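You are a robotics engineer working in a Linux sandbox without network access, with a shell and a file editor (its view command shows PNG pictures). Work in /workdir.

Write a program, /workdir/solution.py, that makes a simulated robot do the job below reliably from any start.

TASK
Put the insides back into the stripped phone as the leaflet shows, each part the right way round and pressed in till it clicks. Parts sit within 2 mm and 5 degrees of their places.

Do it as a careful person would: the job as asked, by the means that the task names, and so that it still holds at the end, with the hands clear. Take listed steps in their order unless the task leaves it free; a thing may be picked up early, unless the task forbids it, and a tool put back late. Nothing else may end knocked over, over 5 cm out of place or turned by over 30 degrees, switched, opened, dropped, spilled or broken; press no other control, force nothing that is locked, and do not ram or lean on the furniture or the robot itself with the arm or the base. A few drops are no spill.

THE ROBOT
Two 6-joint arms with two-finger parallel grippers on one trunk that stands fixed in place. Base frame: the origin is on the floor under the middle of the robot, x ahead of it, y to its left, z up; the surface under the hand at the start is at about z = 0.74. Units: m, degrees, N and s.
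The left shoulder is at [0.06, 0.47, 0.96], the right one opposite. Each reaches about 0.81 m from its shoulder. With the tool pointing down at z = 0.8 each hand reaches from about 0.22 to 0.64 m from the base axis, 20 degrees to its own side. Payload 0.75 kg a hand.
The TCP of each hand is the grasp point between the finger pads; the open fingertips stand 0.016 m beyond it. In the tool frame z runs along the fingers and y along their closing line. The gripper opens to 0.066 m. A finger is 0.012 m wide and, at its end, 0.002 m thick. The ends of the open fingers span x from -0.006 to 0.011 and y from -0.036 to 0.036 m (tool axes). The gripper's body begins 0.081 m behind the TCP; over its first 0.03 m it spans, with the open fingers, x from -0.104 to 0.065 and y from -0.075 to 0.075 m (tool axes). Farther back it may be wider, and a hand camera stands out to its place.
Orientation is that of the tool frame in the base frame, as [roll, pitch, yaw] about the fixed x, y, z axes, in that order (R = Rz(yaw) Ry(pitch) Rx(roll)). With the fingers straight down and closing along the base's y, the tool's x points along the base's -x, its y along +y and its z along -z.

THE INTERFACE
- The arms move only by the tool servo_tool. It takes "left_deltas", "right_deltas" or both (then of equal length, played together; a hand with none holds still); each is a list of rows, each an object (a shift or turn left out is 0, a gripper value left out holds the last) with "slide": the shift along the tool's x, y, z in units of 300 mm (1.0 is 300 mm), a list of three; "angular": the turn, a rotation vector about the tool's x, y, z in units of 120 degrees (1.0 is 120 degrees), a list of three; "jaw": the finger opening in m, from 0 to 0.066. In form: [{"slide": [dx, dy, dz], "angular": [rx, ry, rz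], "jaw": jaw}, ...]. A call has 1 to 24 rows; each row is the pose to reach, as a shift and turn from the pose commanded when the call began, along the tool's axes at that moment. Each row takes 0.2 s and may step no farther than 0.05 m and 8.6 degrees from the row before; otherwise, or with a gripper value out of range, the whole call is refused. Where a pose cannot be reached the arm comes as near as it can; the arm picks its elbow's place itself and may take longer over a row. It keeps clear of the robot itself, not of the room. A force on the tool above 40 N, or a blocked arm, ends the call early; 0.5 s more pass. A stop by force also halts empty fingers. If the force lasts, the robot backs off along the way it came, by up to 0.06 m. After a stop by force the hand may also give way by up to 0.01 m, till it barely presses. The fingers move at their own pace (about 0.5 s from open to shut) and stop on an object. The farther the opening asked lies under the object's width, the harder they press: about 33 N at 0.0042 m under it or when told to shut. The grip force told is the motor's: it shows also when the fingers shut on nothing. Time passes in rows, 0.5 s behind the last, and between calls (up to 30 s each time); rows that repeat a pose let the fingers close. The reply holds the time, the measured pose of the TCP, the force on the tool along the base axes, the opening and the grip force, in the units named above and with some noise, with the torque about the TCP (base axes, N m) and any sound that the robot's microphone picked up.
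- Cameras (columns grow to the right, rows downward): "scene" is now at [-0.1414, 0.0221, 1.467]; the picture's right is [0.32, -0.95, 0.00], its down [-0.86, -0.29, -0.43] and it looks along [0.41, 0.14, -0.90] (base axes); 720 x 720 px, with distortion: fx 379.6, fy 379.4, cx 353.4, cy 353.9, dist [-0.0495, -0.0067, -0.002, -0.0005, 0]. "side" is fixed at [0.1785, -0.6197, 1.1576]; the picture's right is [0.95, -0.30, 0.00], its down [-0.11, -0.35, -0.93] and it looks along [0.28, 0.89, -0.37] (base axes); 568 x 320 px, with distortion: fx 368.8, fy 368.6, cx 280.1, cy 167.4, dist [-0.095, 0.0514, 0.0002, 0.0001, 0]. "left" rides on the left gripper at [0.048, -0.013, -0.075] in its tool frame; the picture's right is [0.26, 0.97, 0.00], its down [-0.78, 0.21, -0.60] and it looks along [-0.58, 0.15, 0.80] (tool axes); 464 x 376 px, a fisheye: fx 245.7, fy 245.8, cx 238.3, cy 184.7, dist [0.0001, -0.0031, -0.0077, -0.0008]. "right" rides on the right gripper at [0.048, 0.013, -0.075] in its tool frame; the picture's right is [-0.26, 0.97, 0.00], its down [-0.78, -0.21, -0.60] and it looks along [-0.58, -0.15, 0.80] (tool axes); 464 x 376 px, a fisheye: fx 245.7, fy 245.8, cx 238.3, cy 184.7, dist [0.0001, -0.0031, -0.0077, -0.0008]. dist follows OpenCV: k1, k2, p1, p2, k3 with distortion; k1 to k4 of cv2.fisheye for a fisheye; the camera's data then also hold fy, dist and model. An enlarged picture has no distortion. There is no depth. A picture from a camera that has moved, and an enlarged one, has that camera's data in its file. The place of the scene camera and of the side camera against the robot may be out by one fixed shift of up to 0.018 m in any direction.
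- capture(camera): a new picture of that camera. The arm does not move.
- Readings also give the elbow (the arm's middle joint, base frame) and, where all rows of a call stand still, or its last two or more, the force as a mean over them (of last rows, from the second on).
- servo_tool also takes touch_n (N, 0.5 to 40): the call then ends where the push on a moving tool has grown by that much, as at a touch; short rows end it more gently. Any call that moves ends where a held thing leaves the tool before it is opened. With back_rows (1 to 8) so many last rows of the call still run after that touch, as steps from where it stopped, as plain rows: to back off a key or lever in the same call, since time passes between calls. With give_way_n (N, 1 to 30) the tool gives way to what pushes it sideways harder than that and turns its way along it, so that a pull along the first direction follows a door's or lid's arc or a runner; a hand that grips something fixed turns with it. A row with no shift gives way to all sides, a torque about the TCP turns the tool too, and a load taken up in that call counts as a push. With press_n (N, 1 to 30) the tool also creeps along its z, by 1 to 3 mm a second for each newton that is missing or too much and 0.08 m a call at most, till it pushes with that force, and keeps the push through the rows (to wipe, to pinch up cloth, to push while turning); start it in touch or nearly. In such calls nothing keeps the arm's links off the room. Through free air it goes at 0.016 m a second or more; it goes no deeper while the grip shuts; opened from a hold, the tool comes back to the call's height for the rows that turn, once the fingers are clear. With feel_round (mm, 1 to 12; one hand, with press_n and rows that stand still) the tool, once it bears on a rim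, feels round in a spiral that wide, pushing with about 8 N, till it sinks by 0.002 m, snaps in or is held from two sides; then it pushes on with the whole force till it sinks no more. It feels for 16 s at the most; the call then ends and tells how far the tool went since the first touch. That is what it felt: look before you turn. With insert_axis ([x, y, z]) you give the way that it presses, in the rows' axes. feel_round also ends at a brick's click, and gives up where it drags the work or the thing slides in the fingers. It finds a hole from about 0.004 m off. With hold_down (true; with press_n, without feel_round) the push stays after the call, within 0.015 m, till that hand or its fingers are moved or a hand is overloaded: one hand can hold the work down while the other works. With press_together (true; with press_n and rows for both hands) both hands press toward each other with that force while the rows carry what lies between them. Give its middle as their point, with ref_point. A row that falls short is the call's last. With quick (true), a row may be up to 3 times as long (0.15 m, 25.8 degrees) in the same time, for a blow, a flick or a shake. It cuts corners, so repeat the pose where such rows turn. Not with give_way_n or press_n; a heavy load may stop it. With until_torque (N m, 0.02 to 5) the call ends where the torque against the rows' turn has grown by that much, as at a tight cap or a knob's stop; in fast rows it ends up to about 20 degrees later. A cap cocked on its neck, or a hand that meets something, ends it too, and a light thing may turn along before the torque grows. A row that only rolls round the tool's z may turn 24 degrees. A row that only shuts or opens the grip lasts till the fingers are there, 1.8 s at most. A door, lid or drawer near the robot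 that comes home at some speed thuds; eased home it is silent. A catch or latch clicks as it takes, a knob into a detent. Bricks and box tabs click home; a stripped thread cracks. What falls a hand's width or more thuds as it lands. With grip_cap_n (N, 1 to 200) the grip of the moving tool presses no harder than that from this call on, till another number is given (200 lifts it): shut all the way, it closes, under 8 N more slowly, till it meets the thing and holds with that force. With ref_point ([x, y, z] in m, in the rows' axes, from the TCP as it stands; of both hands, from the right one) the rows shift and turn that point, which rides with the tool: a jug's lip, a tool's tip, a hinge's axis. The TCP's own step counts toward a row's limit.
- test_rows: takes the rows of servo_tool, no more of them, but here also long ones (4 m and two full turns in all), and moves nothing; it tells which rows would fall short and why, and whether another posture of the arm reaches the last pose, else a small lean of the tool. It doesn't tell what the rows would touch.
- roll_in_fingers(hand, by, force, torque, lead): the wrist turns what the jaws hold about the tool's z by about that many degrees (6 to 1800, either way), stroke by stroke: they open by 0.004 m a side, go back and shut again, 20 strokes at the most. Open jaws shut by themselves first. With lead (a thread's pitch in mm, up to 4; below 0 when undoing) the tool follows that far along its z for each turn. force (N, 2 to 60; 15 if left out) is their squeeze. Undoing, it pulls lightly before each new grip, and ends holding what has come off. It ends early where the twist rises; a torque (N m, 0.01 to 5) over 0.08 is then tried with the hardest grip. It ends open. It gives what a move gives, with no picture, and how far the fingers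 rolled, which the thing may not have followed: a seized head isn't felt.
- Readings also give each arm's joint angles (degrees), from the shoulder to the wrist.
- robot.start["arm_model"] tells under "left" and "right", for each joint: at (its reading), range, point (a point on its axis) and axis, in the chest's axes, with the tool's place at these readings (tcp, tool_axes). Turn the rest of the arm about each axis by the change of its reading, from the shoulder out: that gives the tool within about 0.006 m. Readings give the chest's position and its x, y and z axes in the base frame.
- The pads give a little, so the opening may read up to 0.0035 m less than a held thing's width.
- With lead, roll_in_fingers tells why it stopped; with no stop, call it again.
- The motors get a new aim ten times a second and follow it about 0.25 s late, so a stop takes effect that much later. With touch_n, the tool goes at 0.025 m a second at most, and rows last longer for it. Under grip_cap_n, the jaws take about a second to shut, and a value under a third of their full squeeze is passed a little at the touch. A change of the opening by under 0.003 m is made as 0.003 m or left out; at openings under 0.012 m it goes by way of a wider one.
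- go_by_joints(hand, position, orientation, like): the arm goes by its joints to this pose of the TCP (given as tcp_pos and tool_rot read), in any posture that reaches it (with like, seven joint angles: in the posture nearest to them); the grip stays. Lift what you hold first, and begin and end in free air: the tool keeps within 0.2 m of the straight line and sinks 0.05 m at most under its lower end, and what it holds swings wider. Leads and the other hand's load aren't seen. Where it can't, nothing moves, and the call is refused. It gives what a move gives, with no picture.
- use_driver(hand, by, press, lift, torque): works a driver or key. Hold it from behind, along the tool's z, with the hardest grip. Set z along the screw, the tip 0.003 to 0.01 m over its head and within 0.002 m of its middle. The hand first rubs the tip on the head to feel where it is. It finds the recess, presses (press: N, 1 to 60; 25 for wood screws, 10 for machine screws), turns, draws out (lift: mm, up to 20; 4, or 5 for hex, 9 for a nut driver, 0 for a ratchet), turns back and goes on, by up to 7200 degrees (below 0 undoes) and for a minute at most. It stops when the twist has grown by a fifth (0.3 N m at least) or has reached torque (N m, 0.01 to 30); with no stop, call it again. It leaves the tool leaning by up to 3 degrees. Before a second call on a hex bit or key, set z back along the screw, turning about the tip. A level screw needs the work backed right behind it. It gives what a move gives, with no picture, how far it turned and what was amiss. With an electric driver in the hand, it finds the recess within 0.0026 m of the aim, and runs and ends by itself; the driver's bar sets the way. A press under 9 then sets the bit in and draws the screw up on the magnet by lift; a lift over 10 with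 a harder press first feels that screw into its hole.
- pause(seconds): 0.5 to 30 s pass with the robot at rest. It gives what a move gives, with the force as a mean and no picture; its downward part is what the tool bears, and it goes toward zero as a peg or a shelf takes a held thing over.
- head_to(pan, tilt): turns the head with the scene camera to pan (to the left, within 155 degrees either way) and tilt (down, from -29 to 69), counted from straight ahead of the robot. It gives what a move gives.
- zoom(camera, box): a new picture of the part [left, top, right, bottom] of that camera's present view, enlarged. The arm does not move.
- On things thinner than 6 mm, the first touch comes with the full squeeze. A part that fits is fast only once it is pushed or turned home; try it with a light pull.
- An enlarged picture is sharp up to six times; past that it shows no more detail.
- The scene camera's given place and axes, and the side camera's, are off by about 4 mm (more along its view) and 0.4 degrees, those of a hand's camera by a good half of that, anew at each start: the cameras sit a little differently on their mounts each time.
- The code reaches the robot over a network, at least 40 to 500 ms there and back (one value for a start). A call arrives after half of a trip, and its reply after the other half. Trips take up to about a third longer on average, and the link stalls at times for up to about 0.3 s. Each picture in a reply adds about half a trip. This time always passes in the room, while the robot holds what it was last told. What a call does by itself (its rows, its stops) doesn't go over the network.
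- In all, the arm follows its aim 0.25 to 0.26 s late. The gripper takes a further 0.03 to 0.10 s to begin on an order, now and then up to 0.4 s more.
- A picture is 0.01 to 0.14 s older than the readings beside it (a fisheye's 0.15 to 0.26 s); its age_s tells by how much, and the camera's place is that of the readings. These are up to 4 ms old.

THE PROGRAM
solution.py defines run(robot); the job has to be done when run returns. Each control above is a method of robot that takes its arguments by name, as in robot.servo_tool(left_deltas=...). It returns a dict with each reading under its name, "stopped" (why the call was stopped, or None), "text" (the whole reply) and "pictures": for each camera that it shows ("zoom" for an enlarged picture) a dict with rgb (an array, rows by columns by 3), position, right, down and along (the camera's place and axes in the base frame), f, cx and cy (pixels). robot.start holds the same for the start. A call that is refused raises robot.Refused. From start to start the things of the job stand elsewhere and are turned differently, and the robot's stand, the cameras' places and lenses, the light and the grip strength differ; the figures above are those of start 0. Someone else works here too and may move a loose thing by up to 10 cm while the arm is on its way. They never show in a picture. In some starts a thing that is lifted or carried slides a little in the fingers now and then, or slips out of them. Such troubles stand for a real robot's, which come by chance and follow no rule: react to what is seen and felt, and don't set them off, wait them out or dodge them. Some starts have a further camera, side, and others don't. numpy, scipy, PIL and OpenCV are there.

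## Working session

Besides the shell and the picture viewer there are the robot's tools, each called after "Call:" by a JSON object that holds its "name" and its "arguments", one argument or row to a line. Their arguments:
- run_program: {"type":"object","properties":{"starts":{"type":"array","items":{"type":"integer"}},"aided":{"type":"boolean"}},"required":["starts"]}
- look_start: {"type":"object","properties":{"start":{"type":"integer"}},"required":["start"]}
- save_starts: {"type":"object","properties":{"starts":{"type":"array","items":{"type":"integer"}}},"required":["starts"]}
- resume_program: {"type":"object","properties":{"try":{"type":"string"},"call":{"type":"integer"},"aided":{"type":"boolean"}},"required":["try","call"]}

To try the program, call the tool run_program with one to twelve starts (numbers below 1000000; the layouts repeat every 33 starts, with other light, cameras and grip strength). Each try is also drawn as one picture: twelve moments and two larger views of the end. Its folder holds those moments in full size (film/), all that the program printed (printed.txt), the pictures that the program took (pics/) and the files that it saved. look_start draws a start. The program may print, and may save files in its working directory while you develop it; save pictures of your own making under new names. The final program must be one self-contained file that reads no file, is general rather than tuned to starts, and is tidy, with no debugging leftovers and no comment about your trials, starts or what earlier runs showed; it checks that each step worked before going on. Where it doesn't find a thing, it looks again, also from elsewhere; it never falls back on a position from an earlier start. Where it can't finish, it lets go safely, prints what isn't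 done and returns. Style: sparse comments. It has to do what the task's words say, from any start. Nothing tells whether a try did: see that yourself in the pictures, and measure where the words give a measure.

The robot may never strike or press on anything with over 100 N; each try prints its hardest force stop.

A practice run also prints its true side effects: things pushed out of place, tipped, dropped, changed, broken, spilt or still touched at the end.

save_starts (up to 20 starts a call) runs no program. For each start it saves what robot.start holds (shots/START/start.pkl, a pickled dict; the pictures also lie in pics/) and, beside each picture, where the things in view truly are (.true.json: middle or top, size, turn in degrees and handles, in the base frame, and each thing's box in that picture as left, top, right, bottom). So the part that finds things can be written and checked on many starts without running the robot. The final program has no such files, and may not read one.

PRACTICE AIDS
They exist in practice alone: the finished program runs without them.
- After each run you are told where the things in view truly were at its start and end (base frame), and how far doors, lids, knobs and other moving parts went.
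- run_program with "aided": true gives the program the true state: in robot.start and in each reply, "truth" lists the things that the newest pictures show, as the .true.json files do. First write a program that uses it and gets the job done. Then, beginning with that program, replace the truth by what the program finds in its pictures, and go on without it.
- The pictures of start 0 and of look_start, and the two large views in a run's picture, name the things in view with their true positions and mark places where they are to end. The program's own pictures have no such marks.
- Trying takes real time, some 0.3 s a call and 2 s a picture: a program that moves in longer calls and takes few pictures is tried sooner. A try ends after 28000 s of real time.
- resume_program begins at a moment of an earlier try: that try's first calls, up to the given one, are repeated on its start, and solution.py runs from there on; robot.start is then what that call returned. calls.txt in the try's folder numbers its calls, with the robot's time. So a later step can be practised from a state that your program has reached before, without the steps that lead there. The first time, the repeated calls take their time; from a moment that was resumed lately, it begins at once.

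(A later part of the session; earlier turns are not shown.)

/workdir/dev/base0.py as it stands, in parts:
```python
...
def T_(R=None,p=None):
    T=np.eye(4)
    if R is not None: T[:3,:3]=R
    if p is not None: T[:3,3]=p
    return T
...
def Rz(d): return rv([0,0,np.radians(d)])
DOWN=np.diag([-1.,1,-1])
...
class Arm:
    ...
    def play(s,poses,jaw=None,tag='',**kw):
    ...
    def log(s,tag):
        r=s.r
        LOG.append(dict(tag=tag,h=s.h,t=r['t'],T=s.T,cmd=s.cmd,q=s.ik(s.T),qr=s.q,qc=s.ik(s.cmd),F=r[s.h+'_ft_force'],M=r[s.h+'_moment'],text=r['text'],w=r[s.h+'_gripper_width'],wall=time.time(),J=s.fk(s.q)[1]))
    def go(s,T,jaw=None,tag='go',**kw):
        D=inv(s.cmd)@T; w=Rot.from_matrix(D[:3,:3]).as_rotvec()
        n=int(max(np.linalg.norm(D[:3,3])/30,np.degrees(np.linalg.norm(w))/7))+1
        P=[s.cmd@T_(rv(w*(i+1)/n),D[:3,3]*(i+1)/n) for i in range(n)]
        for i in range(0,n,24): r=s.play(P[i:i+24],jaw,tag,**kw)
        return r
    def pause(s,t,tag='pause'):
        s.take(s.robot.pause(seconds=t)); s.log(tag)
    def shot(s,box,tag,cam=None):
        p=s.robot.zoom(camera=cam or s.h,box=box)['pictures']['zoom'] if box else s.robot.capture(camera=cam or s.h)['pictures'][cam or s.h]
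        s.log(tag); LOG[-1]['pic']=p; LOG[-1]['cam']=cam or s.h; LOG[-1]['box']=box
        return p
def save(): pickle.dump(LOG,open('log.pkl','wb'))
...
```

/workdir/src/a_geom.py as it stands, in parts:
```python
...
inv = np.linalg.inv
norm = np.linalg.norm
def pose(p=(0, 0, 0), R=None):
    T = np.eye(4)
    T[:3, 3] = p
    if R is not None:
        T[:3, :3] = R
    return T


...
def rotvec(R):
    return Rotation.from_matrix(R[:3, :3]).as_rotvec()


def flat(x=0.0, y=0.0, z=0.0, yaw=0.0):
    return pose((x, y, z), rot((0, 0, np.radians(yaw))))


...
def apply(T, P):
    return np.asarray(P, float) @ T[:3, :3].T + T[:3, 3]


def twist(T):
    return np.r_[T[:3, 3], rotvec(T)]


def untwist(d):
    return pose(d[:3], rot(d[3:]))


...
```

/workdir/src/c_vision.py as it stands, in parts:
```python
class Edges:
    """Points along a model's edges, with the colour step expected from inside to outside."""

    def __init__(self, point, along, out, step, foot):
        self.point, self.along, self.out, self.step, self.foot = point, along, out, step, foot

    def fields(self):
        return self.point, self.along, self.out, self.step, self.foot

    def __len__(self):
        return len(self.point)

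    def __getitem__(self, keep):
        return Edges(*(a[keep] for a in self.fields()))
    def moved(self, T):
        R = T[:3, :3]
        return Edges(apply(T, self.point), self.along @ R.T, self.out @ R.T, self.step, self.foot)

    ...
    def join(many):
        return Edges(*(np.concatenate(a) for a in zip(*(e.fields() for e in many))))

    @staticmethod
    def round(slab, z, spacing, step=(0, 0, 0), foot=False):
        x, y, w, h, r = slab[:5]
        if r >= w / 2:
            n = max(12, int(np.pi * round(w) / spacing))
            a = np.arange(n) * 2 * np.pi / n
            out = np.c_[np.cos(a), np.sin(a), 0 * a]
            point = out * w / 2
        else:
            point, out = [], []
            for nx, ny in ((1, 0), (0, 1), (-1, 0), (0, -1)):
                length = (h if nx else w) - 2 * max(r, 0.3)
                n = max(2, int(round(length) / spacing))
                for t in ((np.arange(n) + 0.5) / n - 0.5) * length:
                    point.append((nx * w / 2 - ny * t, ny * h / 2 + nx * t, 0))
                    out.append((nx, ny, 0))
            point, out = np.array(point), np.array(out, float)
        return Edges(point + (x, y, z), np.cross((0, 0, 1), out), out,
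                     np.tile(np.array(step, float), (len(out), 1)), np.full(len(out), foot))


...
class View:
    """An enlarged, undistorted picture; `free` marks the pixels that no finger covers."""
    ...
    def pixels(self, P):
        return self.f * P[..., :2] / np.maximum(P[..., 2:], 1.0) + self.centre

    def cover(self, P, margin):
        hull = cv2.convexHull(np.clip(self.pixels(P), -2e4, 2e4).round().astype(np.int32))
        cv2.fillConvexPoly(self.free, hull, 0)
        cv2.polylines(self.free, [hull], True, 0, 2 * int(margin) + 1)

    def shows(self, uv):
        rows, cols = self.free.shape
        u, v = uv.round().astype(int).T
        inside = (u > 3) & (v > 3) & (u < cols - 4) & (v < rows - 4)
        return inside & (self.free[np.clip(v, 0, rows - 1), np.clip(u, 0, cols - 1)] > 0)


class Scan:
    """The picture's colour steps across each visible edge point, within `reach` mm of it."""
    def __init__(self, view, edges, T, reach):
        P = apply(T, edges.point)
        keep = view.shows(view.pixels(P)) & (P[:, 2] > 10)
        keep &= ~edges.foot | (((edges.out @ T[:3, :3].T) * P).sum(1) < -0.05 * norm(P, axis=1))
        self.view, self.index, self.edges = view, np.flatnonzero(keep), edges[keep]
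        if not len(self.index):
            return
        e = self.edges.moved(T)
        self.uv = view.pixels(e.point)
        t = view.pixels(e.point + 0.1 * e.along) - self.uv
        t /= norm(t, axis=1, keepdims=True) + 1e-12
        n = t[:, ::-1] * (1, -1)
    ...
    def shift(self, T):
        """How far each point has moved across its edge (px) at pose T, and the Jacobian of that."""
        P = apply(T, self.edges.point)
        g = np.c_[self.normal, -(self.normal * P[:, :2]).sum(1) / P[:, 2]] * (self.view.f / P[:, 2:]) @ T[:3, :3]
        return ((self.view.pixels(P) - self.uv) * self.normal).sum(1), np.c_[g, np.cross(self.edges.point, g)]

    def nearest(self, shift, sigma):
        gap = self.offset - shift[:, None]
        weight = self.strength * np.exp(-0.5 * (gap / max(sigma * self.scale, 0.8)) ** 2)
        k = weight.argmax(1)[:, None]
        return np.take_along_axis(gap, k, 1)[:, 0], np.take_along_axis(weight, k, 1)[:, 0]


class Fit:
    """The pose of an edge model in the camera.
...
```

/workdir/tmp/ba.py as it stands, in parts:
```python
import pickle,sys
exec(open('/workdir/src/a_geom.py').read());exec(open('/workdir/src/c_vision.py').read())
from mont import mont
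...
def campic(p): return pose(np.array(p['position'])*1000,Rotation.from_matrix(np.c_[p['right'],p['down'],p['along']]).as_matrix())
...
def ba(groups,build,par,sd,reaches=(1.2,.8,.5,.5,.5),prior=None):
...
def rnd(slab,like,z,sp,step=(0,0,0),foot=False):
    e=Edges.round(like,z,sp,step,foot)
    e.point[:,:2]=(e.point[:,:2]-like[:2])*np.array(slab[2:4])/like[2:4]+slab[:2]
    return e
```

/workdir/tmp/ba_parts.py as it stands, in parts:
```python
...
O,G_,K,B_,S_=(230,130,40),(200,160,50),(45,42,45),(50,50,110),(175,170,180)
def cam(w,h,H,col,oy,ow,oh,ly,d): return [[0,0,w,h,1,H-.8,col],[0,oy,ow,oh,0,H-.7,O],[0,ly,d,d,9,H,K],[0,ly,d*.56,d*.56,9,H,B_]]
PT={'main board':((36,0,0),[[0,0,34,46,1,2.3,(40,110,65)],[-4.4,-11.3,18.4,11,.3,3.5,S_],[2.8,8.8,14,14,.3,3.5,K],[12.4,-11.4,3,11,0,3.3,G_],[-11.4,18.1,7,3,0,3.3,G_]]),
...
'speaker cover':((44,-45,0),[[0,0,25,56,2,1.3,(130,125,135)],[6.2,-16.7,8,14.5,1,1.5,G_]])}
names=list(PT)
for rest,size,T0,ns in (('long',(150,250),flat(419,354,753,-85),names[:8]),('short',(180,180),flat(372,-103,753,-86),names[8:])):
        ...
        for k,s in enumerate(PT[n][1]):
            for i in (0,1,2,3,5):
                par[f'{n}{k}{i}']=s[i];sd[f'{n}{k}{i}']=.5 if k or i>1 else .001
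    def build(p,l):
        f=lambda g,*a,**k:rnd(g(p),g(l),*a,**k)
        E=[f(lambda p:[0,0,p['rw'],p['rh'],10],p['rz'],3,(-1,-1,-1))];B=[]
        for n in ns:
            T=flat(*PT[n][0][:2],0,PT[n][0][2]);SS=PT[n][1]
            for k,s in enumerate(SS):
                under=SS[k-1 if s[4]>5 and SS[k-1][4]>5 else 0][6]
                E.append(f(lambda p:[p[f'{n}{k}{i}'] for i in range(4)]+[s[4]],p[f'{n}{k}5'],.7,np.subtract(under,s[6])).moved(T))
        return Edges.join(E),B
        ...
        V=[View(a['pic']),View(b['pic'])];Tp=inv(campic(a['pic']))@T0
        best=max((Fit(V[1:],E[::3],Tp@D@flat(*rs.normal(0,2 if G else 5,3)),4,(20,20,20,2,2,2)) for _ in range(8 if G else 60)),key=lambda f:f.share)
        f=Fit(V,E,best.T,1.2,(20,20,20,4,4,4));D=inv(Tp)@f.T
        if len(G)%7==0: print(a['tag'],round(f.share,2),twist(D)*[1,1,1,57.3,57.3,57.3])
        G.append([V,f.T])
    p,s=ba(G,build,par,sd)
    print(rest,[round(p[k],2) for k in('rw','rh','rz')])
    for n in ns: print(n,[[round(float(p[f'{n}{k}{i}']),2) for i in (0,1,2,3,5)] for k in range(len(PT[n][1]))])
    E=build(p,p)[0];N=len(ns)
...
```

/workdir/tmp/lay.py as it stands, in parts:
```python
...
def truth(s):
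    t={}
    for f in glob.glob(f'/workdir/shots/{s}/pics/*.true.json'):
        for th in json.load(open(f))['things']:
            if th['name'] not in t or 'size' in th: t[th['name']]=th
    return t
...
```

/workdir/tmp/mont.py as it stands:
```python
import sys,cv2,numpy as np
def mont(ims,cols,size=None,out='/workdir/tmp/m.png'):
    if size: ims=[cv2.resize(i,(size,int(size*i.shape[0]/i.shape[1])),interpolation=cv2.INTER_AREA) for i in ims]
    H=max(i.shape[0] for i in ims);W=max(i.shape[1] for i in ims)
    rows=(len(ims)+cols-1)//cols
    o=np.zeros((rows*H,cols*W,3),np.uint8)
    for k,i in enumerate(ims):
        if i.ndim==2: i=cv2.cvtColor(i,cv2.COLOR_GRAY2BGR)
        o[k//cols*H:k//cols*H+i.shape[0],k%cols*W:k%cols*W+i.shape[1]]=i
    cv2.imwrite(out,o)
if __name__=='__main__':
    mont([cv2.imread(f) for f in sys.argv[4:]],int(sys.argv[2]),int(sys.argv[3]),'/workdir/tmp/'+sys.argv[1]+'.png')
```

View /workdir/tmp/m.png

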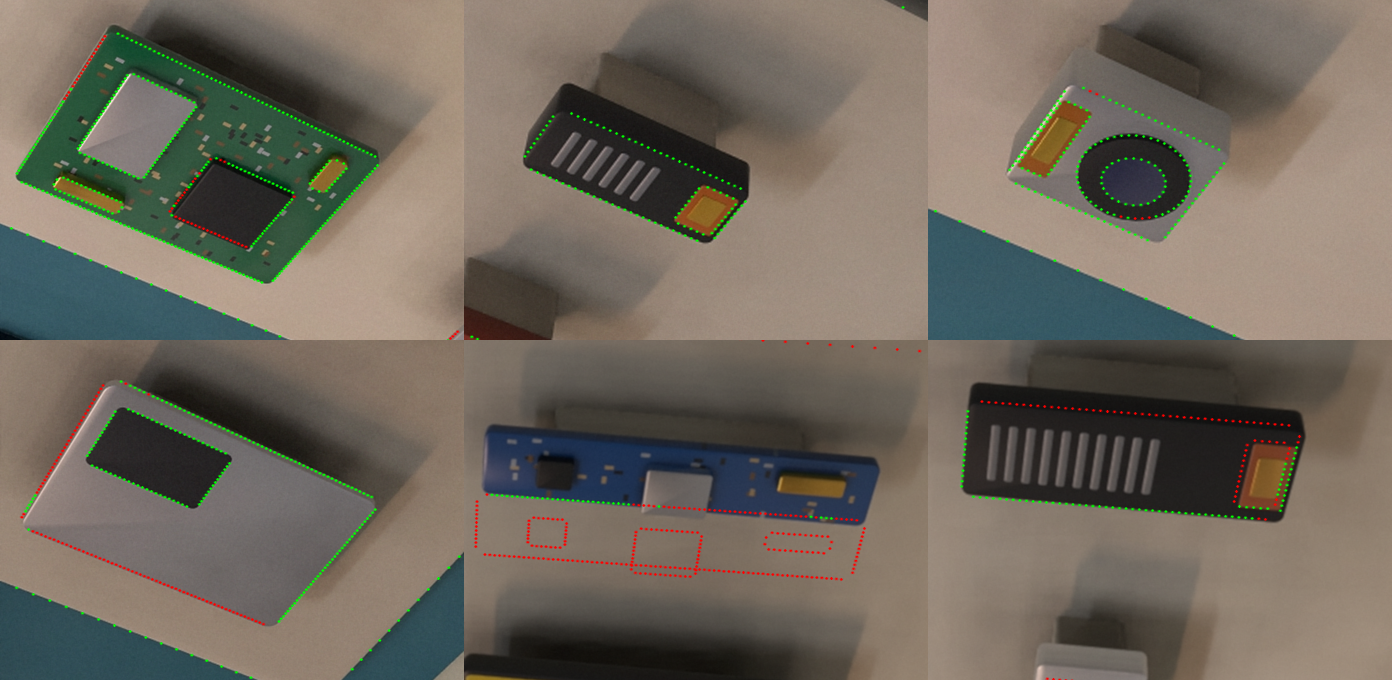

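View /workdir/tmp/m2.png

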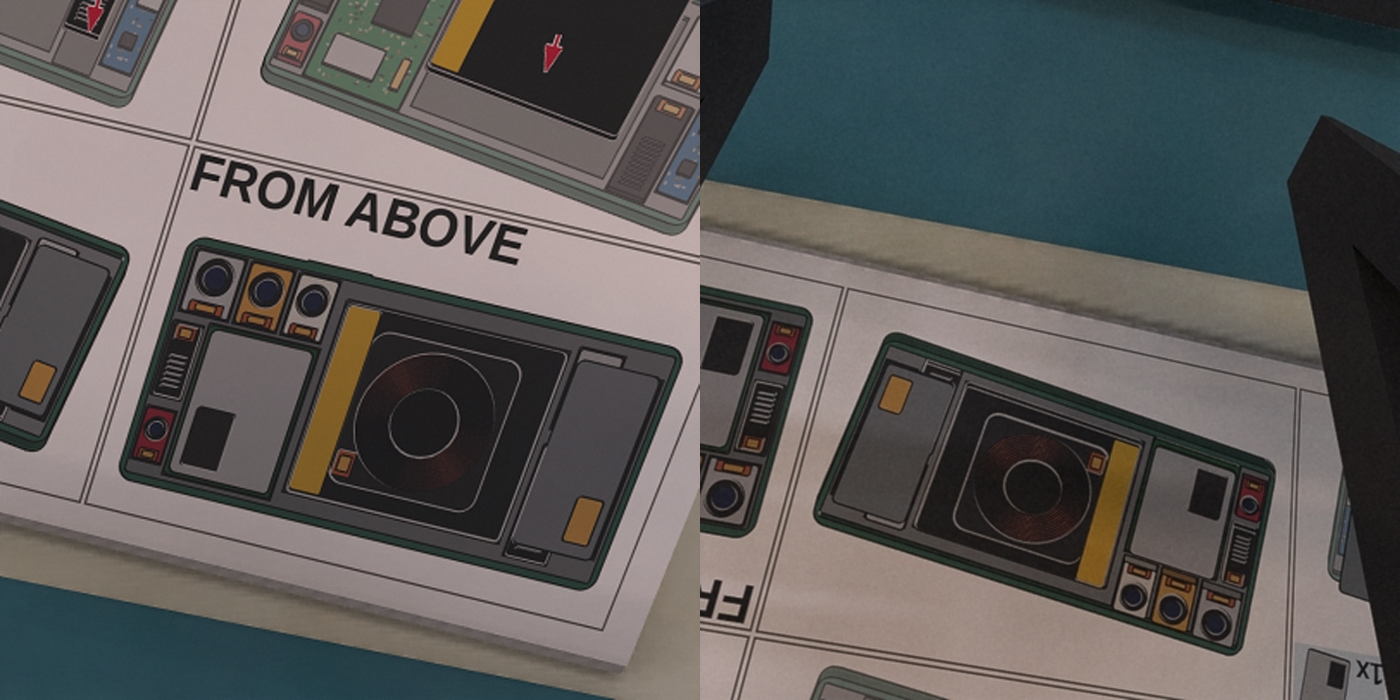

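```bash
cd /workdir; python3 - <<'E'
s=open('src/c_vision.py').read()
s=s.replace('''"""Points along a model's edges, with the colour step expected from inside to outside."""''','''"""Points along a model's edges, with the colour step expected from inside to outside.

    `side` is 1 where a point shows only if the wall over it faces the camera, -1 where it shows only
    if the wall under it faces away, and 0 where it always shows.
    """''')
s=s.replace("step, foot):","step, side):").replace("self.foot = point, along, out, step, foot","self.side = point, along, out, step, side").replace("self.foot","self.side").replace("foot=False","side=0").replace("len(out), foot)","len(out), side)")
s=s.replace("keep &= ~edges.foot | (((edges.out @ T[:3, :3].T) * P).sum(1) < -0.05 * norm(P, axis=1))","keep &= edges.side * ((edges.out @ T[:3, :3].T) * P).sum(1) <= 0")
open('src/c_vision.py','w').write(s)
s=open('tmp/ba.py').read().replace('foot=False','side=0').replace('step,foot','step,side');open('tmp/ba.py','w').write(s)
s=open('tmp/ba_parts.py').read()
a=s.index('def cam(');b=s.index('names=list')
s=s[:a]+'''def plug(y,w,h,z): return [[0,y,w,h,0,z+.1,O,z],[0,y,w*.6,h*.6,0,z+.4,G_,z+.1]]
def cam(w,h,H,col,oy,ow,d): return [[0,0,w,h,1,H-.8,col,0.2],[0,2,d,d,9,H+.2,K,H-.8],[0,2,d*.57,d*.57,9,H+.3,B_,H+.2]]+plug(oy,ow,3.2,H-.8)
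PT={'main board':((36,0,0),[[0,0,34,46,1,2.1,(40,110,65),.2],[-4,-12,18,11,.3,3.6,S_,2.3],[3,8,14,14,.3,3.5,K,2.3],[12.5,-12,3,11,0,3.6,G_,2.3],[-11,17,7,3,0,3.6,G_,2.3]]),
'earpiece':((-50,0,0),[[0,0,9,22,1,4.3,K,.2]]+plug(8.1,6.2,4.3,4.6)+[[0,-8+1.8*i,5.4,.8,0,4.7,(130,130,130),4.6] for i in range(6)]),
'front camera':((-14,0,0),cam(9,16,5,(170,50,40),-6,6.2,7.4)),
'main camera':((45,-80,0),cam(15,18,7,(150,145,155),-7,10.4,11)),
'wide camera':((-45,-80,0),cam(13,18,6.5,(170,135,40),-7,9,10.2)),
'zoom camera':((0,-80,90),cam(12,18,6.5,(205,195,195),-7,8.3,9.5)),
'board shield':((36,80,0),[[0,0,32,44,1.5,1.3,S_,.2],[-7,-10,12,18,1,1.8,K,1.5]]),
'charging coil':((-34,80,0),[[0,0,46,46,5,1,K,.1],[0,0,41,41,99,1.3,O,1.2],[0,0,20.8,20.8,99,1.3,K,1.3],[-19,-17,6,8,0,1.3,O,1.2]]),
'charging board':((-48,35,0),[[0,0,11,54,1,2.1,(45,80,150),.2],[0,-17,5,5,.3,3.3,K,2.3],[1.5,0,8,9,.3,3.5,S_,2.3],[-2,18,3,9,0,3.5,G_,2.3]]),
'loudspeaker':((-45,-45,0),[[0,0,13,34,1,3.3,K,.2]]+plug(14.1,9.1,4.3,3.6)+[[0,-14+1.8*i,7.8,.8,0,3.7,(130,130,130),3.6] for i in range(10)]),
'vibration motor':((0,-45,90),[[0,0,13,24,1,3.3,(205,195,195),.2]]+plug(-9.1,9,4.3,3.6)),
'phone battery':((26,35,0),[[0,0,68,58,2,4,K,.3],[-28,0,10,56,1,4.3,(230,190,40),4.2]]),
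'speaker cover':((44,-45,0),[[0,0,25,56,2,1.3,(130,125,135),.2],[6,-17,8,14,1,1.8,G_,1.5]])}
'''+s[b:]
s=s.replace("(0,1,2,3,5)","(0,1,2,3,7,5)").replace("SS[k-1 if s[4]>5 and SS[k-1][4]>5 else 0][6]","SS[k-1 if (s[4]>5 and SS[k-1][4]>5) or (s[6]==G_ and SS[k-1][6]==O) else 0][6]")
s=s.replace("E.append(f(lambda p:[p[f'{n}{k}{i}'] for i in range(4)]+[s[4]],p[f'{n}{k}5'],.7,np.subtract(under,s[6])).moved(T))","for zi,sde in ((5,-1),(7,1)): E.append(f(lambda p:[p[f'{n}{k}{i}'] for i in range(4)]+[s[4]],p[f'{n}{k}{zi}'],.9,np.subtract(under,s[6]),sde).moved(T))")
s=s.replace("range(8 if G else 60)","range(25 if G else 60)").replace("2 if G else 5","3.5 if G else 5").replace("        if len(G)%7==0: print(a['tag'],round(f.share,2),twist(D)*[1,1,1,57.3,57.3,57.3])\n        G.append([V,f.T])","        if f.share>.7: G.append([V,f.T])")
s=s.replace("for k in range(len(PT[n][1]))])","for k in range(len(PT[n][1])) if k<5 or k==len(PT[n][1])-1])")
s+='''
H=cv2.getPerspectiveTransform(np.float32([(190,235),(685,347),(592,593),(116,477)]),np.float32([(-76,37),(76,37),(76,-37),(-76,-37)]))
for n,p in (('shield',[(213,328),(315,352),(269,495),(169,470)]),('coil',[(381,330),(525,364),(471,515),(330,479)]),('ring',[(424,424)]),('cover',[(579,361),(661,380),(591,563),(512,543)]),('bat',[(348,304),(569,354),(498,544),(286,490)])):
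    q=cv2.perspectiveTransform(np.float32([p]),H)[0];print(n,q.mean(0),np.ptp(q,axis=0))
'''
open('tmp/ba_parts.py','w').write(s)
E
cd tmp; time python3 ba_parts.py
cat > ba_fing.py <<'E'
from ba import *
from scipy.optimize import least_squares
L=pickle.load(open('/workdir/runs/008_start0/log.pkl','rb'))
P={h:[l for l in L if l['tag'][:3]=='jaw' and l['h']==h and l['box']] for h in('left','right')}
def mount(s): return pose([48,-13*s,-75],Rotation.from_matrix([[s*.256,-.7755,-.5772],[.9667,s*.2053,s*.153],[0,-.5971,.8022]]).as_matrix())
C=inv(mount(1))
obs={'Lni':(-1,[(0,85,657),(1,566,655),(2,1066,657),(3,1599,671)]),'Lfi':(-1,[(0,83,702),(1,561,713),(2,1050,740)]),'Lno':(-1,[(0,78,656),(2,1055,654),(3,1587,667)]),
'Rni':(1,[(0,385,733),(1,845,726),(2,1294,715),(3,1693,696)]),'Rfi':(1,[(0,367,770),(1,822,777),(2,1264,793),(3,1665,779)]),'Rno':(1,[(0,391,734),(1,853,728),(2,1304,717),(3,1705,699)])}
V=[View(l['pic']) for l in P['left']];W=[l['w']*1000 for l in P['left']]
for n,(s,o) in obs.items():
    r=least_squares(lambda x:np.concatenate([V[k].pixels(apply(C,x+[0,s*W[k]/2,0]))-(u-464*k,v-464) for k,u,v in o]),[0,0,16.]);print(n,r.x,abs(r.fun).max())
lines={'Lon':(-1,[(3,1392,719),(0,0,658),(1,464,665),(2,928,676)],'Lno'),'Ron':(1,[(3,1855,795),(0,463,772),(1,927,771),(2,1391,772)],'Rno'),'Rif':(1,[(3,1672,927),(0,400,927),(1,843,927),(2,1274,927)],'Rfi'),'Lif':(-1,[(0,0,856),(2,977,927),(1,464,925)],'Lfi'),'Lin':(-1,[(3,1535,927),(2,928,826),(1,464,738),(0,0,706)],'Lni')}
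for n,(s,o,k0) in lines.items():
    a=least_squares(lambda x:np.concatenate([V[k].pixels(apply(C,x+[0,s*W[k]/2,0]))-(u-464*k,v-464) for k,u,v in obs[k0][1]]),[0,0,16.]).x
    def f(x):
        r=[]
        for k,u,v in o:
            p,q=V[k].pixels(apply(C,np.array([a,a+[x[0]*20,x[1]*20,-20]])+[0,s*W[k]/2,0]));d=(q-p)/norm(q-p);e=np.array((u-464*k,v-464))-p;r.append(d[0]*e[1]-d[1]*e[0])
        return r
    r=least_squares(f,[0,0.]);print(n,r.x,abs(r.fun).max())
for h,s in(('left',1),('right',-1)):
    A=[]
    for k in range(33):
        d=pickle.load(open(f'/workdir/shots/{k}/start.pkl','rb'))
        T=inv(pose(np.array(d[h+'_tcp_pos'])*1000,Rotation.from_euler('xyz',d[h+'_tool_rot'],degrees=True).as_matrix()))@campic(d['pictures'][h]);p=d['pictures'][h]
        A.append(np.r_[T[:3,3],np.degrees(rotvec(inv(mount(s))@T)),p['f'],p['cx'],p['cy'],p['rgb'].shape[:2]])
    print(np.mean(A,0),np.std(A,0))
E
python3 ba_fing.py
```

```text
rms mm 0.1331217648142458 34124
long [np.float64(149.81), np.float64(249.88), np.float64(-8.34)]
main board [[-0.0, 0.0, 33.85, 45.59, 0.13, 2.15], [-3.97, -12.1, 17.93, 10.99, 3.53, 3.57], [2.98, 7.9, 14.05, 14.16, 1.86, 3.37], [12.55, -12.1, 2.95, 11.01, 3.62, 3.55], [-10.97, 16.91, 6.98, 3.02, 3.62, 3.54]]
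earpiece [[-0.0, -0.0, 8.8, 21.84, 0.22, 4.58], [-0.02, 8.16, 6.21, 4.39, 4.63, 4.61], [-0.02, 8.14, 3.79, 2.76, 4.89, 4.84], [-0.02, -8.09, 5.33, 0.9, 4.62, 4.74], [-0.01, -6.28, 5.36, 0.9, 4.69, 4.71], [-0.0, 0.96, 5.33, 0.93, 4.64, 4.72]]
front camera [[0.0, -0.0, 8.86, 15.89, 0.3, 3.97], [-0.01, 1.97, 7.2, 6.82, 4.18, 5.16], [0.03, 2.01, 4.1, 4.21, 5.14, 5.23], [0.02, -5.99, 6.19, 3.22, 3.95, 3.8], [-0.02, -5.92, 3.82, 2.29, 3.52, 4.55]]
main camera [[-0.0, 0.0, 14.93, 17.81, 0.28, 6.09], [0.01, 1.95, 11.11, 11.13, 6.21, 7.04], [0.01, 1.96, 6.38, 6.36, 7.22, 7.27], [0.01, -7.01, 10.3, 3.2, 6.17, 6.21], [0.0, -7.04, 6.35, 2.07, 6.49, 6.36]]
wide camera [[0.0, 0.0, 12.74, 17.64, 0.35, 5.5], [0.05, 1.9, 10.29, 10.19, 5.63, 6.54], [0.06, 1.91, 5.94, 5.84, 6.7, 6.75], [0.04, -7.23, 8.97, 3.63, 5.45, 5.64], [0.06, -7.11, 5.46, 1.86, 5.82, 5.82]]
zoom camera [[-0.0, 0.0, 12.08, 17.97, 0.38, 5.19], [-0.03, 1.98, 9.5, 9.53, 5.66, 6.44], [-0.04, 1.98, 5.48, 5.59, 6.68, 6.69], [-0.05, -7.0, 8.28, 3.19, 5.82, 5.61], [-0.07, -6.99, 4.88, 2.05, 5.89, 6.03]]
board shield [[0.0, 0.0, 31.92, 43.88, 0.3, 1.55], [-7.0, -10.01, 11.99, 18.0, 1.69, 1.7]]
charging coil [[-0.0, 0.0, 45.99, 46.0, 0.22, 1.02], [-0.0, -0.03, 40.95, 40.72, 1.13, 1.18], [0.02, -0.01, 20.6, 21.2, 1.2, 1.27], [-18.99, -17.0, 5.91, 7.95, 1.22, 1.2]]
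rms mm 0.14808284368034924 23458
short [np.float64(149.79), np.float64(179.86), np.float64(-8.34)]
charging board [[-0.0, 0.0, 10.78, 53.68, 0.3, 1.98], [-0.03, -16.91, 4.93, 5.0, 2.0, 3.2], [1.56, 0.08, 8.08, 8.99, 2.85, 3.35], [-2.01, 18.04, 3.01, 9.08, 3.36, 3.3]]
loudspeaker [[0.0, -0.0, 12.74, 33.79, 0.18, 3.45], [-0.0, 14.14, 9.12, 4.47, 3.52, 3.42], [0.01, 14.14, 5.53, 2.78, 3.81, 3.71], [0.02, -14.11, 7.79, 1.0, 3.61, 3.62], [0.03, -12.26, 7.8, 0.93, 3.57, 3.59], [0.01, 2.19, 7.82, 1.02, 3.54, 3.53]]
vibration motor [[0.0, 0.0, 12.96, 24.06, 0.29, 3.44], [0.03, -9.16, 8.8, 4.16, 3.54, 3.63], [0.01, -9.17, 5.53, 2.76, 3.84, 3.73]]
phone battery [[0.0, -0.0, 67.44, 57.58, 0.95, 3.72], [-27.95, 0.01, 10.1, 56.02, 4.04, 4.27]]
speaker cover [[0.0, -0.0, 24.97, 56.08, 1.4, 1.32], [6.02, -17.04, 7.86, 14.05, 1.51, 1.55]]
Lni [ 9.34 -0.48 17.72] 0.7477928088200088
Lfi [-0.63 -0.18 18.15] 1.116728066882331
Lno [ 9.39 -1.7  17.65] 1.3907937906998455
Rni [ 9.07 -0.4  17.97] 0.4820105066303313
Rfi [-0.55 -0.63 17.24] 1.0136416450149568
Rno [ 9.3   0.73 17.5 ] 1.082559547872279
Lon [ 0.2  -0.44] 1.412589760605787
Ron [0.17 0.51] 1.8400699459284553
Rif [-0.36  0.1 ] 1.454089148672816
Lif [-0.48 -0.15] 0.9171340482015609
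Lin [ 0.2  -0.09] 16.073341868085095
[ 47.77 -13.38 -76.76   0.03   0.     0.   245.7  238.3  184.7  376.   464.  ] [0.12 0.15 0.16 0.07 0.05 0.06 0.   0.   0.   0.   0.  ]
[ 47.52  12.65 -74.28   0.04   0.01  -0.   245.7  238.3  184.7  376.   464.  ] [0.14 0.18 0.16 0.06 0.06 0.05 0.   0.   0.   0.   0.  ]Traceback (most recent call last):
  File "/workdir/tmp/ba_parts.py", line 49, in <module>
    mont([ims[i] for i in (0,1,3,6,8,9)],3)
          ~~~^^^
IndexError: list index out of range

real	0m48.221s
user	0m54.528s
sys	0m0.530s
```

```bash
cd /workdir
cd tmp; python3 - <<'E'
import cv2,numpy as np
H=cv2.getPerspectiveTransform(np.float32([(190,235),(685,347),(592,593),(116,477)]),np.float32([(-76,37),(76,37),(76,-37),(-76,-37)]))
for n,p in (('shield',[(213,328),(315,352),(269,495),(169,470)]),('coil',[(381,330),(525,364),(471,515),(330,479)]),('ring',[(424,424)]),('cover',[(579,361),(661,380),(591,563),(512,543)]),('bat',[(348,304),(569,354),(498,544),(286,490)])):
    q=cv2.perspectiveTransform(np.float32([p]),H)[0];print(n,q.mean(0),np.ptp(q,axis=0))
E
cat > ba_fing2.py <<'E'
from ba import *
L=pickle.load(open('/workdir/runs/008_start0/log.pkl','rb'))
TIP=pose((4,0,16),np.diag([-1.,1,-1]))
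def mount(s): return inv(TIP)@pose([48,-13*s,-75],Rotation.from_matrix([[s*.256,-.7755,-.5772],[.9667,s*.2053,s*.153],[0,-.5971,.8022]]).as_matrix())
def fing(w,p):
    a,t,g,sn,sf,so,si=p;E=[]
    for s in(-1,1):
        y=s*(w/2+g);inner=(0,-s,si)
        for p0,d,out,side,n in (((-a,y+s*t,0),np.array((-sn,s*so,1))*22,(-1,s,0),0,22),((-a,y,0),(0,s*t,0),(-1,0,-1),0,3),((-a,y,0),(2*a,0,0),inner,1,16),((a,y,0),np.array((sf,s*si,1))*22,inner,1,22),((-a,y,0),np.array((-sn,s*si,1))*22,inner,-1,22)):
            k=(np.arange(n)+1)/(n+1);E.append(Edges(p0+k[:,None]*np.array(d),np.tile(d/norm(d),(n,1)),np.tile(out,(n,1))*1.,np.ones((n,3)),np.full(n,side)))
    return Edges.join(E)
p=np.array([4.9,1.2,0,.19,.42,.48,.12]);Ts={'left':inv(mount(1))@flat(-.3,-.4,-1.7),'right':inv(mount(-1))}
P=[(l['h'],View(l['pic']),l['w']*1000) for l in L if l['tag'][:3]=='jaw' and l['box']]
h,v,w=P[6];Ts['right']=max((Fit([v],fing(w,p),Ts['right']@flat(*np.random.randn(3)*2),3,(5,5,5,.1,.1,.1)) for _ in range(20)),key=lambda f:f.share).T
for reach in (1.5,1,.7,.5,.5,.4,.4):
  for sigma in (reach/2,reach/4):
    A=np.eye(19)*1e-3;b=np.zeros(19);res=[]
    for o,h,s in((7,'left',1),(13,'right',-1)):
        A[o+3:o+6,o+3:o+6]+=np.eye(3)/np.radians(.15)**2;b[o+3:o+6]+=rotvec(inv(Ts[h])@inv(mount(s)))/np.radians(.15)**2
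    for h,v,w in P:
        E=fing(w,p);dP=np.stack([(fing(w,p+1e-5*e).point-E.point)/1e-5 for e in np.eye(7)],2)
        s=Scan(v,E,Ts[h],reach);sh,J=s.shift(Ts[h]);gap,wt=s.nearest(sh,sigma);res+=list(gap[wt>.1]/s.scale)
        o=7 if h=='left' else 13;JJ=np.c_[np.einsum('ni,nik->nk',J[:,:3],dP[s.index]),J];ii=np.r_[:7,o:o+6]
        A[np.ix_(ii,ii)]+=JJ.T@(JJ*wt[:,None]);b[ii]+=JJ.T@(gap*wt)
    d=np.linalg.solve(A,b);p+=d[:7];Ts['left']=Ts['left']@untwist(d[7:13]);Ts['right']=Ts['right']@untwist(d[13:])
print(p.round(3).tolist(),np.std(res),len(res))
for h,s in(('left',1),('right',-1)): print(twist(mount(s)@Ts[h])*[1,1,1,57.3,57.3,57.3])
for h,v,w in P:
    f=Fit([v],fing(w,p),Ts[h],1,(5,5,5,.1,.1,.1));print(w,round(f.share,2),twist(inv(Ts[h])@f.T)[:3])
E
python3 ba_fing2.py
```

```text
shield [-44.3323    -9.407313] [32.634766 43.9131  ]
coil [10.971497  -0.0934782] [44.738373 45.91127 ]
ring [10.481899  -0.6003403] [0. 0.]
cover [60.348442   -0.86658764] [24.901833 55.26228 ]
bat [10.500364 -0.608521] [68.02795 57.53627]
[5.01, 1.674, -0.089, 0.185, 0.353, 0.464, 0.097] 0.05506676696487882 796
[-0.15 -0.45 -2.08  0.02  0.01 -0.07]
[ 0.16 -0.09 -2.04  0.01 -0.03  0.11]
65.9 0.98 [-0.11 -0.03  0.18]
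45.1 0.89 [ 0.09  0.02 -0.21]
25.0 0.93 [ 0.07  0.02 -0.16]
9.9 1.0 [-0.26 -0.08  0.67]
65.9 0.94 [-0.1   0.02  0.27]
45.1 0.96 [ 0.11 -0.03 -0.24]
25.0 0.79 [ 0.06 -0.01 -0.17]
9.9 0.43 [ 0.96 -0.2  -2.37]
```

```bash
cd /workdir
cat > src/b_models.py <<'E'
ORANGE, GOLD, BLACK, GLASS = (230, 125, 40), (200, 160, 50), (45, 42, 45), (55, 55, 110)
STEEL, GREY, WHITE = (175, 170, 180), (130, 128, 132), (205, 198, 198)


def plug(y, w, h, z):
    return [(0, y, w, h, 0, z, z, ORANGE), (0, y, 0.61 * w, 0.63 * h, 0, z + 0.2, z + 0.25, GOLD)]


def grille(y, w, count, z):
    return [(0, y + 1.81 * i, w, 0.92, 0, z, z + 0.1, GREY) for i in range(count)]


def camera_module(w, h, top, colour, lens):
    return [(0, 0, w, h, 1, 0.35, top - 1, colour), (0, 2, lens, lens, lens, top - 0.8, top, BLACK),
            (0, 2, 0.575 * lens, 0.575 * lens, lens, top + 0.2, top + 0.2, GLASS)
            ] + plug(2 - h / 2, 0.69 * w, 3.2, top - 0.8)


# Each part is a stack of slabs (x, y, width, length, corner radius, foot, top, colour), its body first.
SHAPES = {
    "main board": [(0, 0, 34, 46, 1, 0.3, 2.0, (40, 110, 65)), (-4, -12, 18, 11, 0.3, 3.4, 3.5, STEEL),
                   (3, 8, 14, 14, 0.3, 2.1, 3.35, BLACK), (12.5, -12, 3, 11, 0, 3.5, 3.5, GOLD),
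                   (-11, 17, 7, 3, 0, 3.5, 3.5, GOLD)],
    "charging board": [(0, 0, 11, 54, 1, 0.3, 2.0, (45, 80, 150)), (0, -17, 5, 5, 0.3, 2.1, 3.3, BLACK),
                       (1.5, 0, 8, 9, 0.3, 3.1, 3.45, STEEL), (-2, 18, 3, 9, 0, 3.45, 3.45, GOLD)],
    "earpiece": [(0, 0, 9, 22, 1, 0.3, 4.35, BLACK)] + plug(8.15, 6.25, 4.4, 4.55) + grille(-8.1, 5.35, 6, 4.55),
    "front camera": camera_module(9, 16, 5, (170, 50, 40), 7.1),
    "main camera": camera_module(15, 18, 7, (150, 145, 155), 11.1),
    "wide camera": camera_module(13, 18, 6.5, (170, 135, 40), 10.25),
    "zoom camera": camera_module(12, 18, 6.5, WHITE, 9.5),
    "loudspeaker": [(0, 0, 13, 34, 1, 0.3, 3.35, BLACK)] + plug(14.15, 9.1, 4.4, 3.55) + grille(-14.1, 7.8, 10, 3.55),
    "vibration motor": [(0, 0, 13, 24, 1, 0.3, 3.35, WHITE)] + plug(-9.15, 9, 4.3, 3.55),
    "battery": [(0, 0, 67.8, 57.8, 2, 0.8, 3.7, BLACK), (-28, 0, 10, 56, 1, 4.25, 4.3, (230, 190, 40))],
    "board shield": [(0, 0, 32, 44, 1.5, 0.3, 1.4, STEEL), (-7, -10, 12, 18, 1, 1.6, 1.6, BLACK)],
    "speaker cover": [(0, 0, 25, 56, 2, 0.3, 1.35, GREY), (6, -17, 8, 14, 1, 1.6, 1.6, GOLD)],
    "charging coil": [(0, 0, 46, 46, 5, 0.2, 1.0, BLACK), (0, 0, 40.85, 40.85, 41, 1.15, 1.15, ORANGE),
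                      (0, 0, 20.9, 20.9, 21, 1.2, 1.2, BLACK), (-19, -17, 6, 8, 0, 1.15, 1.15, ORANGE)],
}
E
cat > tmp/reach.py <<'E'
from lay import *
exec(open('/workdir/src/a_geom.py').read())
PL={'mb':(-45,-9.5,34,46,0,36,0,0),'cb':(67,0,11,54,1,-48,35,0),'ear':(-68.5,1,9,22,0,-50,0,0),'front':(-68.5,-22,9,16,0,-14,0,0),'main':(-65,24.5,15,18,0,45,-80,0),'wide':(-49,24.5,13,18,0,-45,-80,0),'zoom':(-34.5,24.5,12,18,0,0,-80,90),'ls':(53,-15,13,34,1,-45,-45,0),'motor':(53,19,13,24,1,0,-45,90),'bat':(9.5,0,68,58,1,26,35,0),'shield':(-45,-9.5,32,44,0,36,80,0),'cover':(60,0,25,56,1,44,-45,0),'coil':(9.5,0,46,46,0,-34,80,0)}
def layout(s):
    t=truth(s);F=lambda n:flat(*(np.array(t[n]['centre'][:2])*1000),t[n]['foot_top_z'][0]*1000,t[n]['yaw'])
    return (F('stripped phone frame') if s!=28 else flat(420,120,766,-88)),F('main board')@flat(-36,0),F('phone battery')@flat(-26,-35)
SH={'L':np.array([60,470,960.]),'R':np.array([60,-470,960.])}
def need(h,T,ax,off,lim):
    d=np.array([0,-1,0.]) if ax=='x' else np.array([-1. if h=='L' else 1,0,0])
    for t in range(0,90):
        w=apply(T,d*(off+218*np.sin(np.radians(t)))+[0,0,5+218*np.cos(np.radians(t))])
        if norm(w-SH[h])<lim: return t
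    return 99
if __name__=='__main__':
  rows=[]
  for s in range(33):
    P,A,B=layout(s);o=f'{s:2d} {P[0,3]:.0f},{P[1,3]:3.0f}'
    for n in ('mb','zoom','bat','motor','cb'):
        x,y,w,l=PL[n][:4];T=P@flat(x,y)
        o+=f' |{n} {norm((T[:3,3]-SH["L"])[:2]):.0f} '+' '.join(f'{need(h,T,ax,(l if ax=="x" else w)/2-5,590):2d}' for h in 'LR' for ax in 'xy')
    rows.append((norm((P[:3,3]-SH['L'])[:2]),o))
  for _,o in sorted(rows)[::2]+sorted(rows)[-6::2]: print(o)
E
cd tmp; python3 reach.py
```

```text
 4 383,117 |mb 437  0  0 99 36 |zoom 468  0  0 99 46 |bat 486  0  0 37 17 |motor 532  0  0 21 17 |cb 533  0  0  6  9
22 403,123 |mb 449  0  0 99 42 |zoom 480  0  0 99 55 |bat 495  0  0 99 22 |motor 541  0  0 31 22 |cb 540  0  0 14 14
26 419,125 |mb 460  0  0 99 47 |zoom 492  0  0 99 65 |bat 505  0  0 99 25 |motor 550  0  0 37 26 |cb 548  0  0 19 17
 0 440,130 |mb 472  0  0 99 62 |zoom 504  0  0 99 99 |bat 517  0  0 99 34 |motor 562  0  0 46 35 |cb 560  0  0 26 25
23 411, 92 |mb 477  0  0 99 32 |zoom 509  0  0 99 41 |bat 523  0  0 34 14 |motor 568  0  0 18 13 |cb 567  0  0  3  6
 9 430, 96 |mb 487  0  0 99 39 |zoom 518  0  0 99 52 |bat 533  0  0 37 20 |motor 579  0  0 24 21 |cb 578  0  0  9 12
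 2 465,126 |mb 493  0  0 99 99 |zoom 526  0  0 99 99 |bat 538  0  0 99 43 |motor 583  0  0 51 46 |cb 581  0  0 30 33
13 480,119 |mb 514  0  0 99 99 |zoom 548  0  0 99 99 |bat 553  0  0 99 36 |motor 595  1  2 99 37 |cb 590  0  1 40 27
21 503,118 |mb 530  0  0 99 99 |zoom 564  0  0 99 99 |bat 572  0  0 99 53 |motor 615  8 10 99 60 |cb 611  3  9 40 41
18 486, 72 |mb 546  0  0 99 47 |zoom 580  0  0 99 99 |bat 589  0  0 48 26 |motor 633 15 17 31 27 |cb 630 11 15 15 18
 3 511,100 |mb 548  0  0 99 99 |zoom 581  0  0 99 99 |bat 590  0  0 99 47 |motor 633 15 18 60 52 |cb 629 10 16 33 36
12 532,121 |mb 552  0  0 99 99 |zoom 586  0  0 99 99 |bat 593  0  0 99 99 |motor 636 15 20 99 99 |cb 631 10 17 55 99
19 508, 65 |mb 568  0  0 99 54 |zoom 601  3  5 99 99 |bat 610  2  1 51 31 |motor 654 24 27 34 33 |cb 650 19 24 19 22
 7 564,135 |mb 572  0  0 99 99 |zoom 606  5  9 99 99 |bat 611  1  3 99 99 |motor 652 21 31 99 99 |cb 646 15 26 99 99
25 532, 61 |mb 591  0  0 99 66 |zoom 625 11 19 99 99 |bat 630  8 12 99 35 |motor 672 29 43 44 37 |cb 667 24 36 25 26
27 604,106 |mb 621  6 14 99 99 |zoom 656 21 45 99 99 |bat 660 18 30 99 99 |motor 702 43 99 99 99 |cb 696 36 99 99 99
16 620, 68 |mb 656 17 39 99 99 |zoom 690 34 99 99 99 |bat 695 32 99 99 99 |motor 736 99 99 99 99 |cb 730 64 99 99 99
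11 536, 77 |mb 582  0  0 99 99 |zoom 616  8 12 99 99 |bat 623  6  7 99 50 |motor 666 28 35 53 57 |cb 662 23 31 31 38
32 550, 74 |mb 595  0  0 99 99 |zoom 629 12 20 99 99 |bat 636 10 13 99 61 |motor 679 34 45 59 99 |cb 674 29 39 34 44
 1 531, 13 |mb 622  6 13 99 39 |zoom 656 21 38 99 55 |bat 662 20 28 32 21 |motor 705 47 99 23 22 |cb 700 41 99  9 13
```

```bash
cd /workdir
cat > dev/e5.py <<'E'
def run(robot):
    T={t['name']:t for t in robot.start['truth']}
    L,R=Arm(robot,'left'),Arm(robot,'right')
    L.log('start');R.log('start')
    R.go(T_(DOWN,[330,-350,1000]))
    c=np.array(T['stripped phone frame']['centre'])*1000+[20,0,70]
    P=lambda *d,yaw=0:T_(Rz(yaw)@DOWN,c+d)
    L.go(P(0,0,0));L.go(P(0,0,10));c=c+[0,0,10];L.pause(1)
    for k in range(25): L.play([P(0.02*(k%2),0,0)],tag='tiny')
    for k in range(25): L.play([P(0.3*(k%2),0,0)],tag='small')
    for k in range(25): L.play([P(0,0,2*(k%2))],tag='z2')
    for k in range(25): L.play([P(0,0,0,yaw=k%2)],tag='roll')
    for k in range(15): L.play([P(0,0,0,yaw=j%2) for j in range(12)],tag='rolls')
    for name,kw in (('plain',{}),('touch',{'touch_n':30}),('give',{'give_way_n':30}),('quick',{'quick':True})):
        for k in list(range(1,21))+list(range(19,-1,-1)):
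            L.play([P(k*.25,k*.25,0)],tag=name,**kw)
            if name=='plain':
                L.shot([140,10,330,150],'pic')
    for k in list(range(1,9))+list(range(7,-9,-1)):
        L.play([P(k*1,-k*1,k*2.5)],tag='rad');L.pause(.5,'x');L.shot([140,10,330,150],'pic')
    save()
E
cat dev/base0.py dev/e5.py > solution.py
```

```text
(no output)
```

Call:
{"name": "run_program", "arguments": {
  "starts": [0],
  "aided": true
}}

```text
start 0: the program ran to its end; ended at 302 s after 391 calls; force stops 0; side effects: none; picture: runs/010_start0/film.png
truly, at the start (base frame, m): main board middle [0.423, 0.318, 0.755], turned -85.0 degrees; charging board middle [0.404, -0.053, 0.755], turned -86.0 degrees; earpiece middle [0.415, 0.403, 0.755], turned -85.0 degrees; front camera middle [0.418, 0.368, 0.756], turned -85.0 degrees; main camera middle [0.344, 0.302, 0.757], turned -85.0 degrees; wide camera middle [0.336, 0.391, 0.756], turned -85.0 degrees; zoom camera middle [0.34, 0.346, 0.756], turned 5.0 degrees; loudspeaker middle [0.324, -0.061, 0.755], turned -86.0 degrees; vibration motor middle [0.327, -0.106, 0.755], turned 4.0 degrees; phone battery middle [0.409, -0.127, 0.755], turned -86.0 degrees; board shield middle [0.502, 0.325, 0.754], turned -85.0 degrees; speaker cover middle [0.33, -0.15, 0.754], turned -86.0 degrees; charging coil middle [0.496, 0.395, 0.754], turned -85.0 degrees; stripped phone frame middle [0.44, 0.13, 0.764], turned -86.0 degrees; short parts rest middle [0.372, -0.103, 0.747], turned -86.0 degrees; long parts rest middle [0.419, 0.354, 0.747], turned -85.0 degrees
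truly, at the end (base frame, m): main board middle [0.423, 0.318, 0.755], turned -85.0 degrees; charging board middle [0.404, -0.053, 0.755], turned -86.0 degrees; earpiece middle [0.415, 0.403, 0.755], turned -85.0 degrees; front camera middle [0.418, 0.368, 0.756], turned -85.0 degrees; main camera middle [0.344, 0.302, 0.757], turned -85.0 degrees; wide camera middle [0.336, 0.391, 0.756], turned -85.0 degrees; zoom camera middle [0.34, 0.346, 0.756], turned 5.0 degrees; loudspeaker middle [0.324, -0.061, 0.755], turned -86.0 degrees; vibration motor middle [0.327, -0.106, 0.755], turned 4.0 degrees; phone battery middle [0.409, -0.127, 0.755], turned -86.0 degrees; board shield middle [0.502, 0.325, 0.754], turned -85.0 degrees; speaker cover middle [0.33, -0.15, 0.754], turned -86.0 degrees; charging coil middle [0.496, 0.395, 0.754], turned -85.0 degrees; stripped phone frame middle [0.44, 0.13, 0.764], turned -86.0 degrees; long parts rest middle [0.419, 0.354, 0.747], turned -85.0 degrees; leaflet middle [0.7, 0.099, 0.871], turned -89.0 degrees
```

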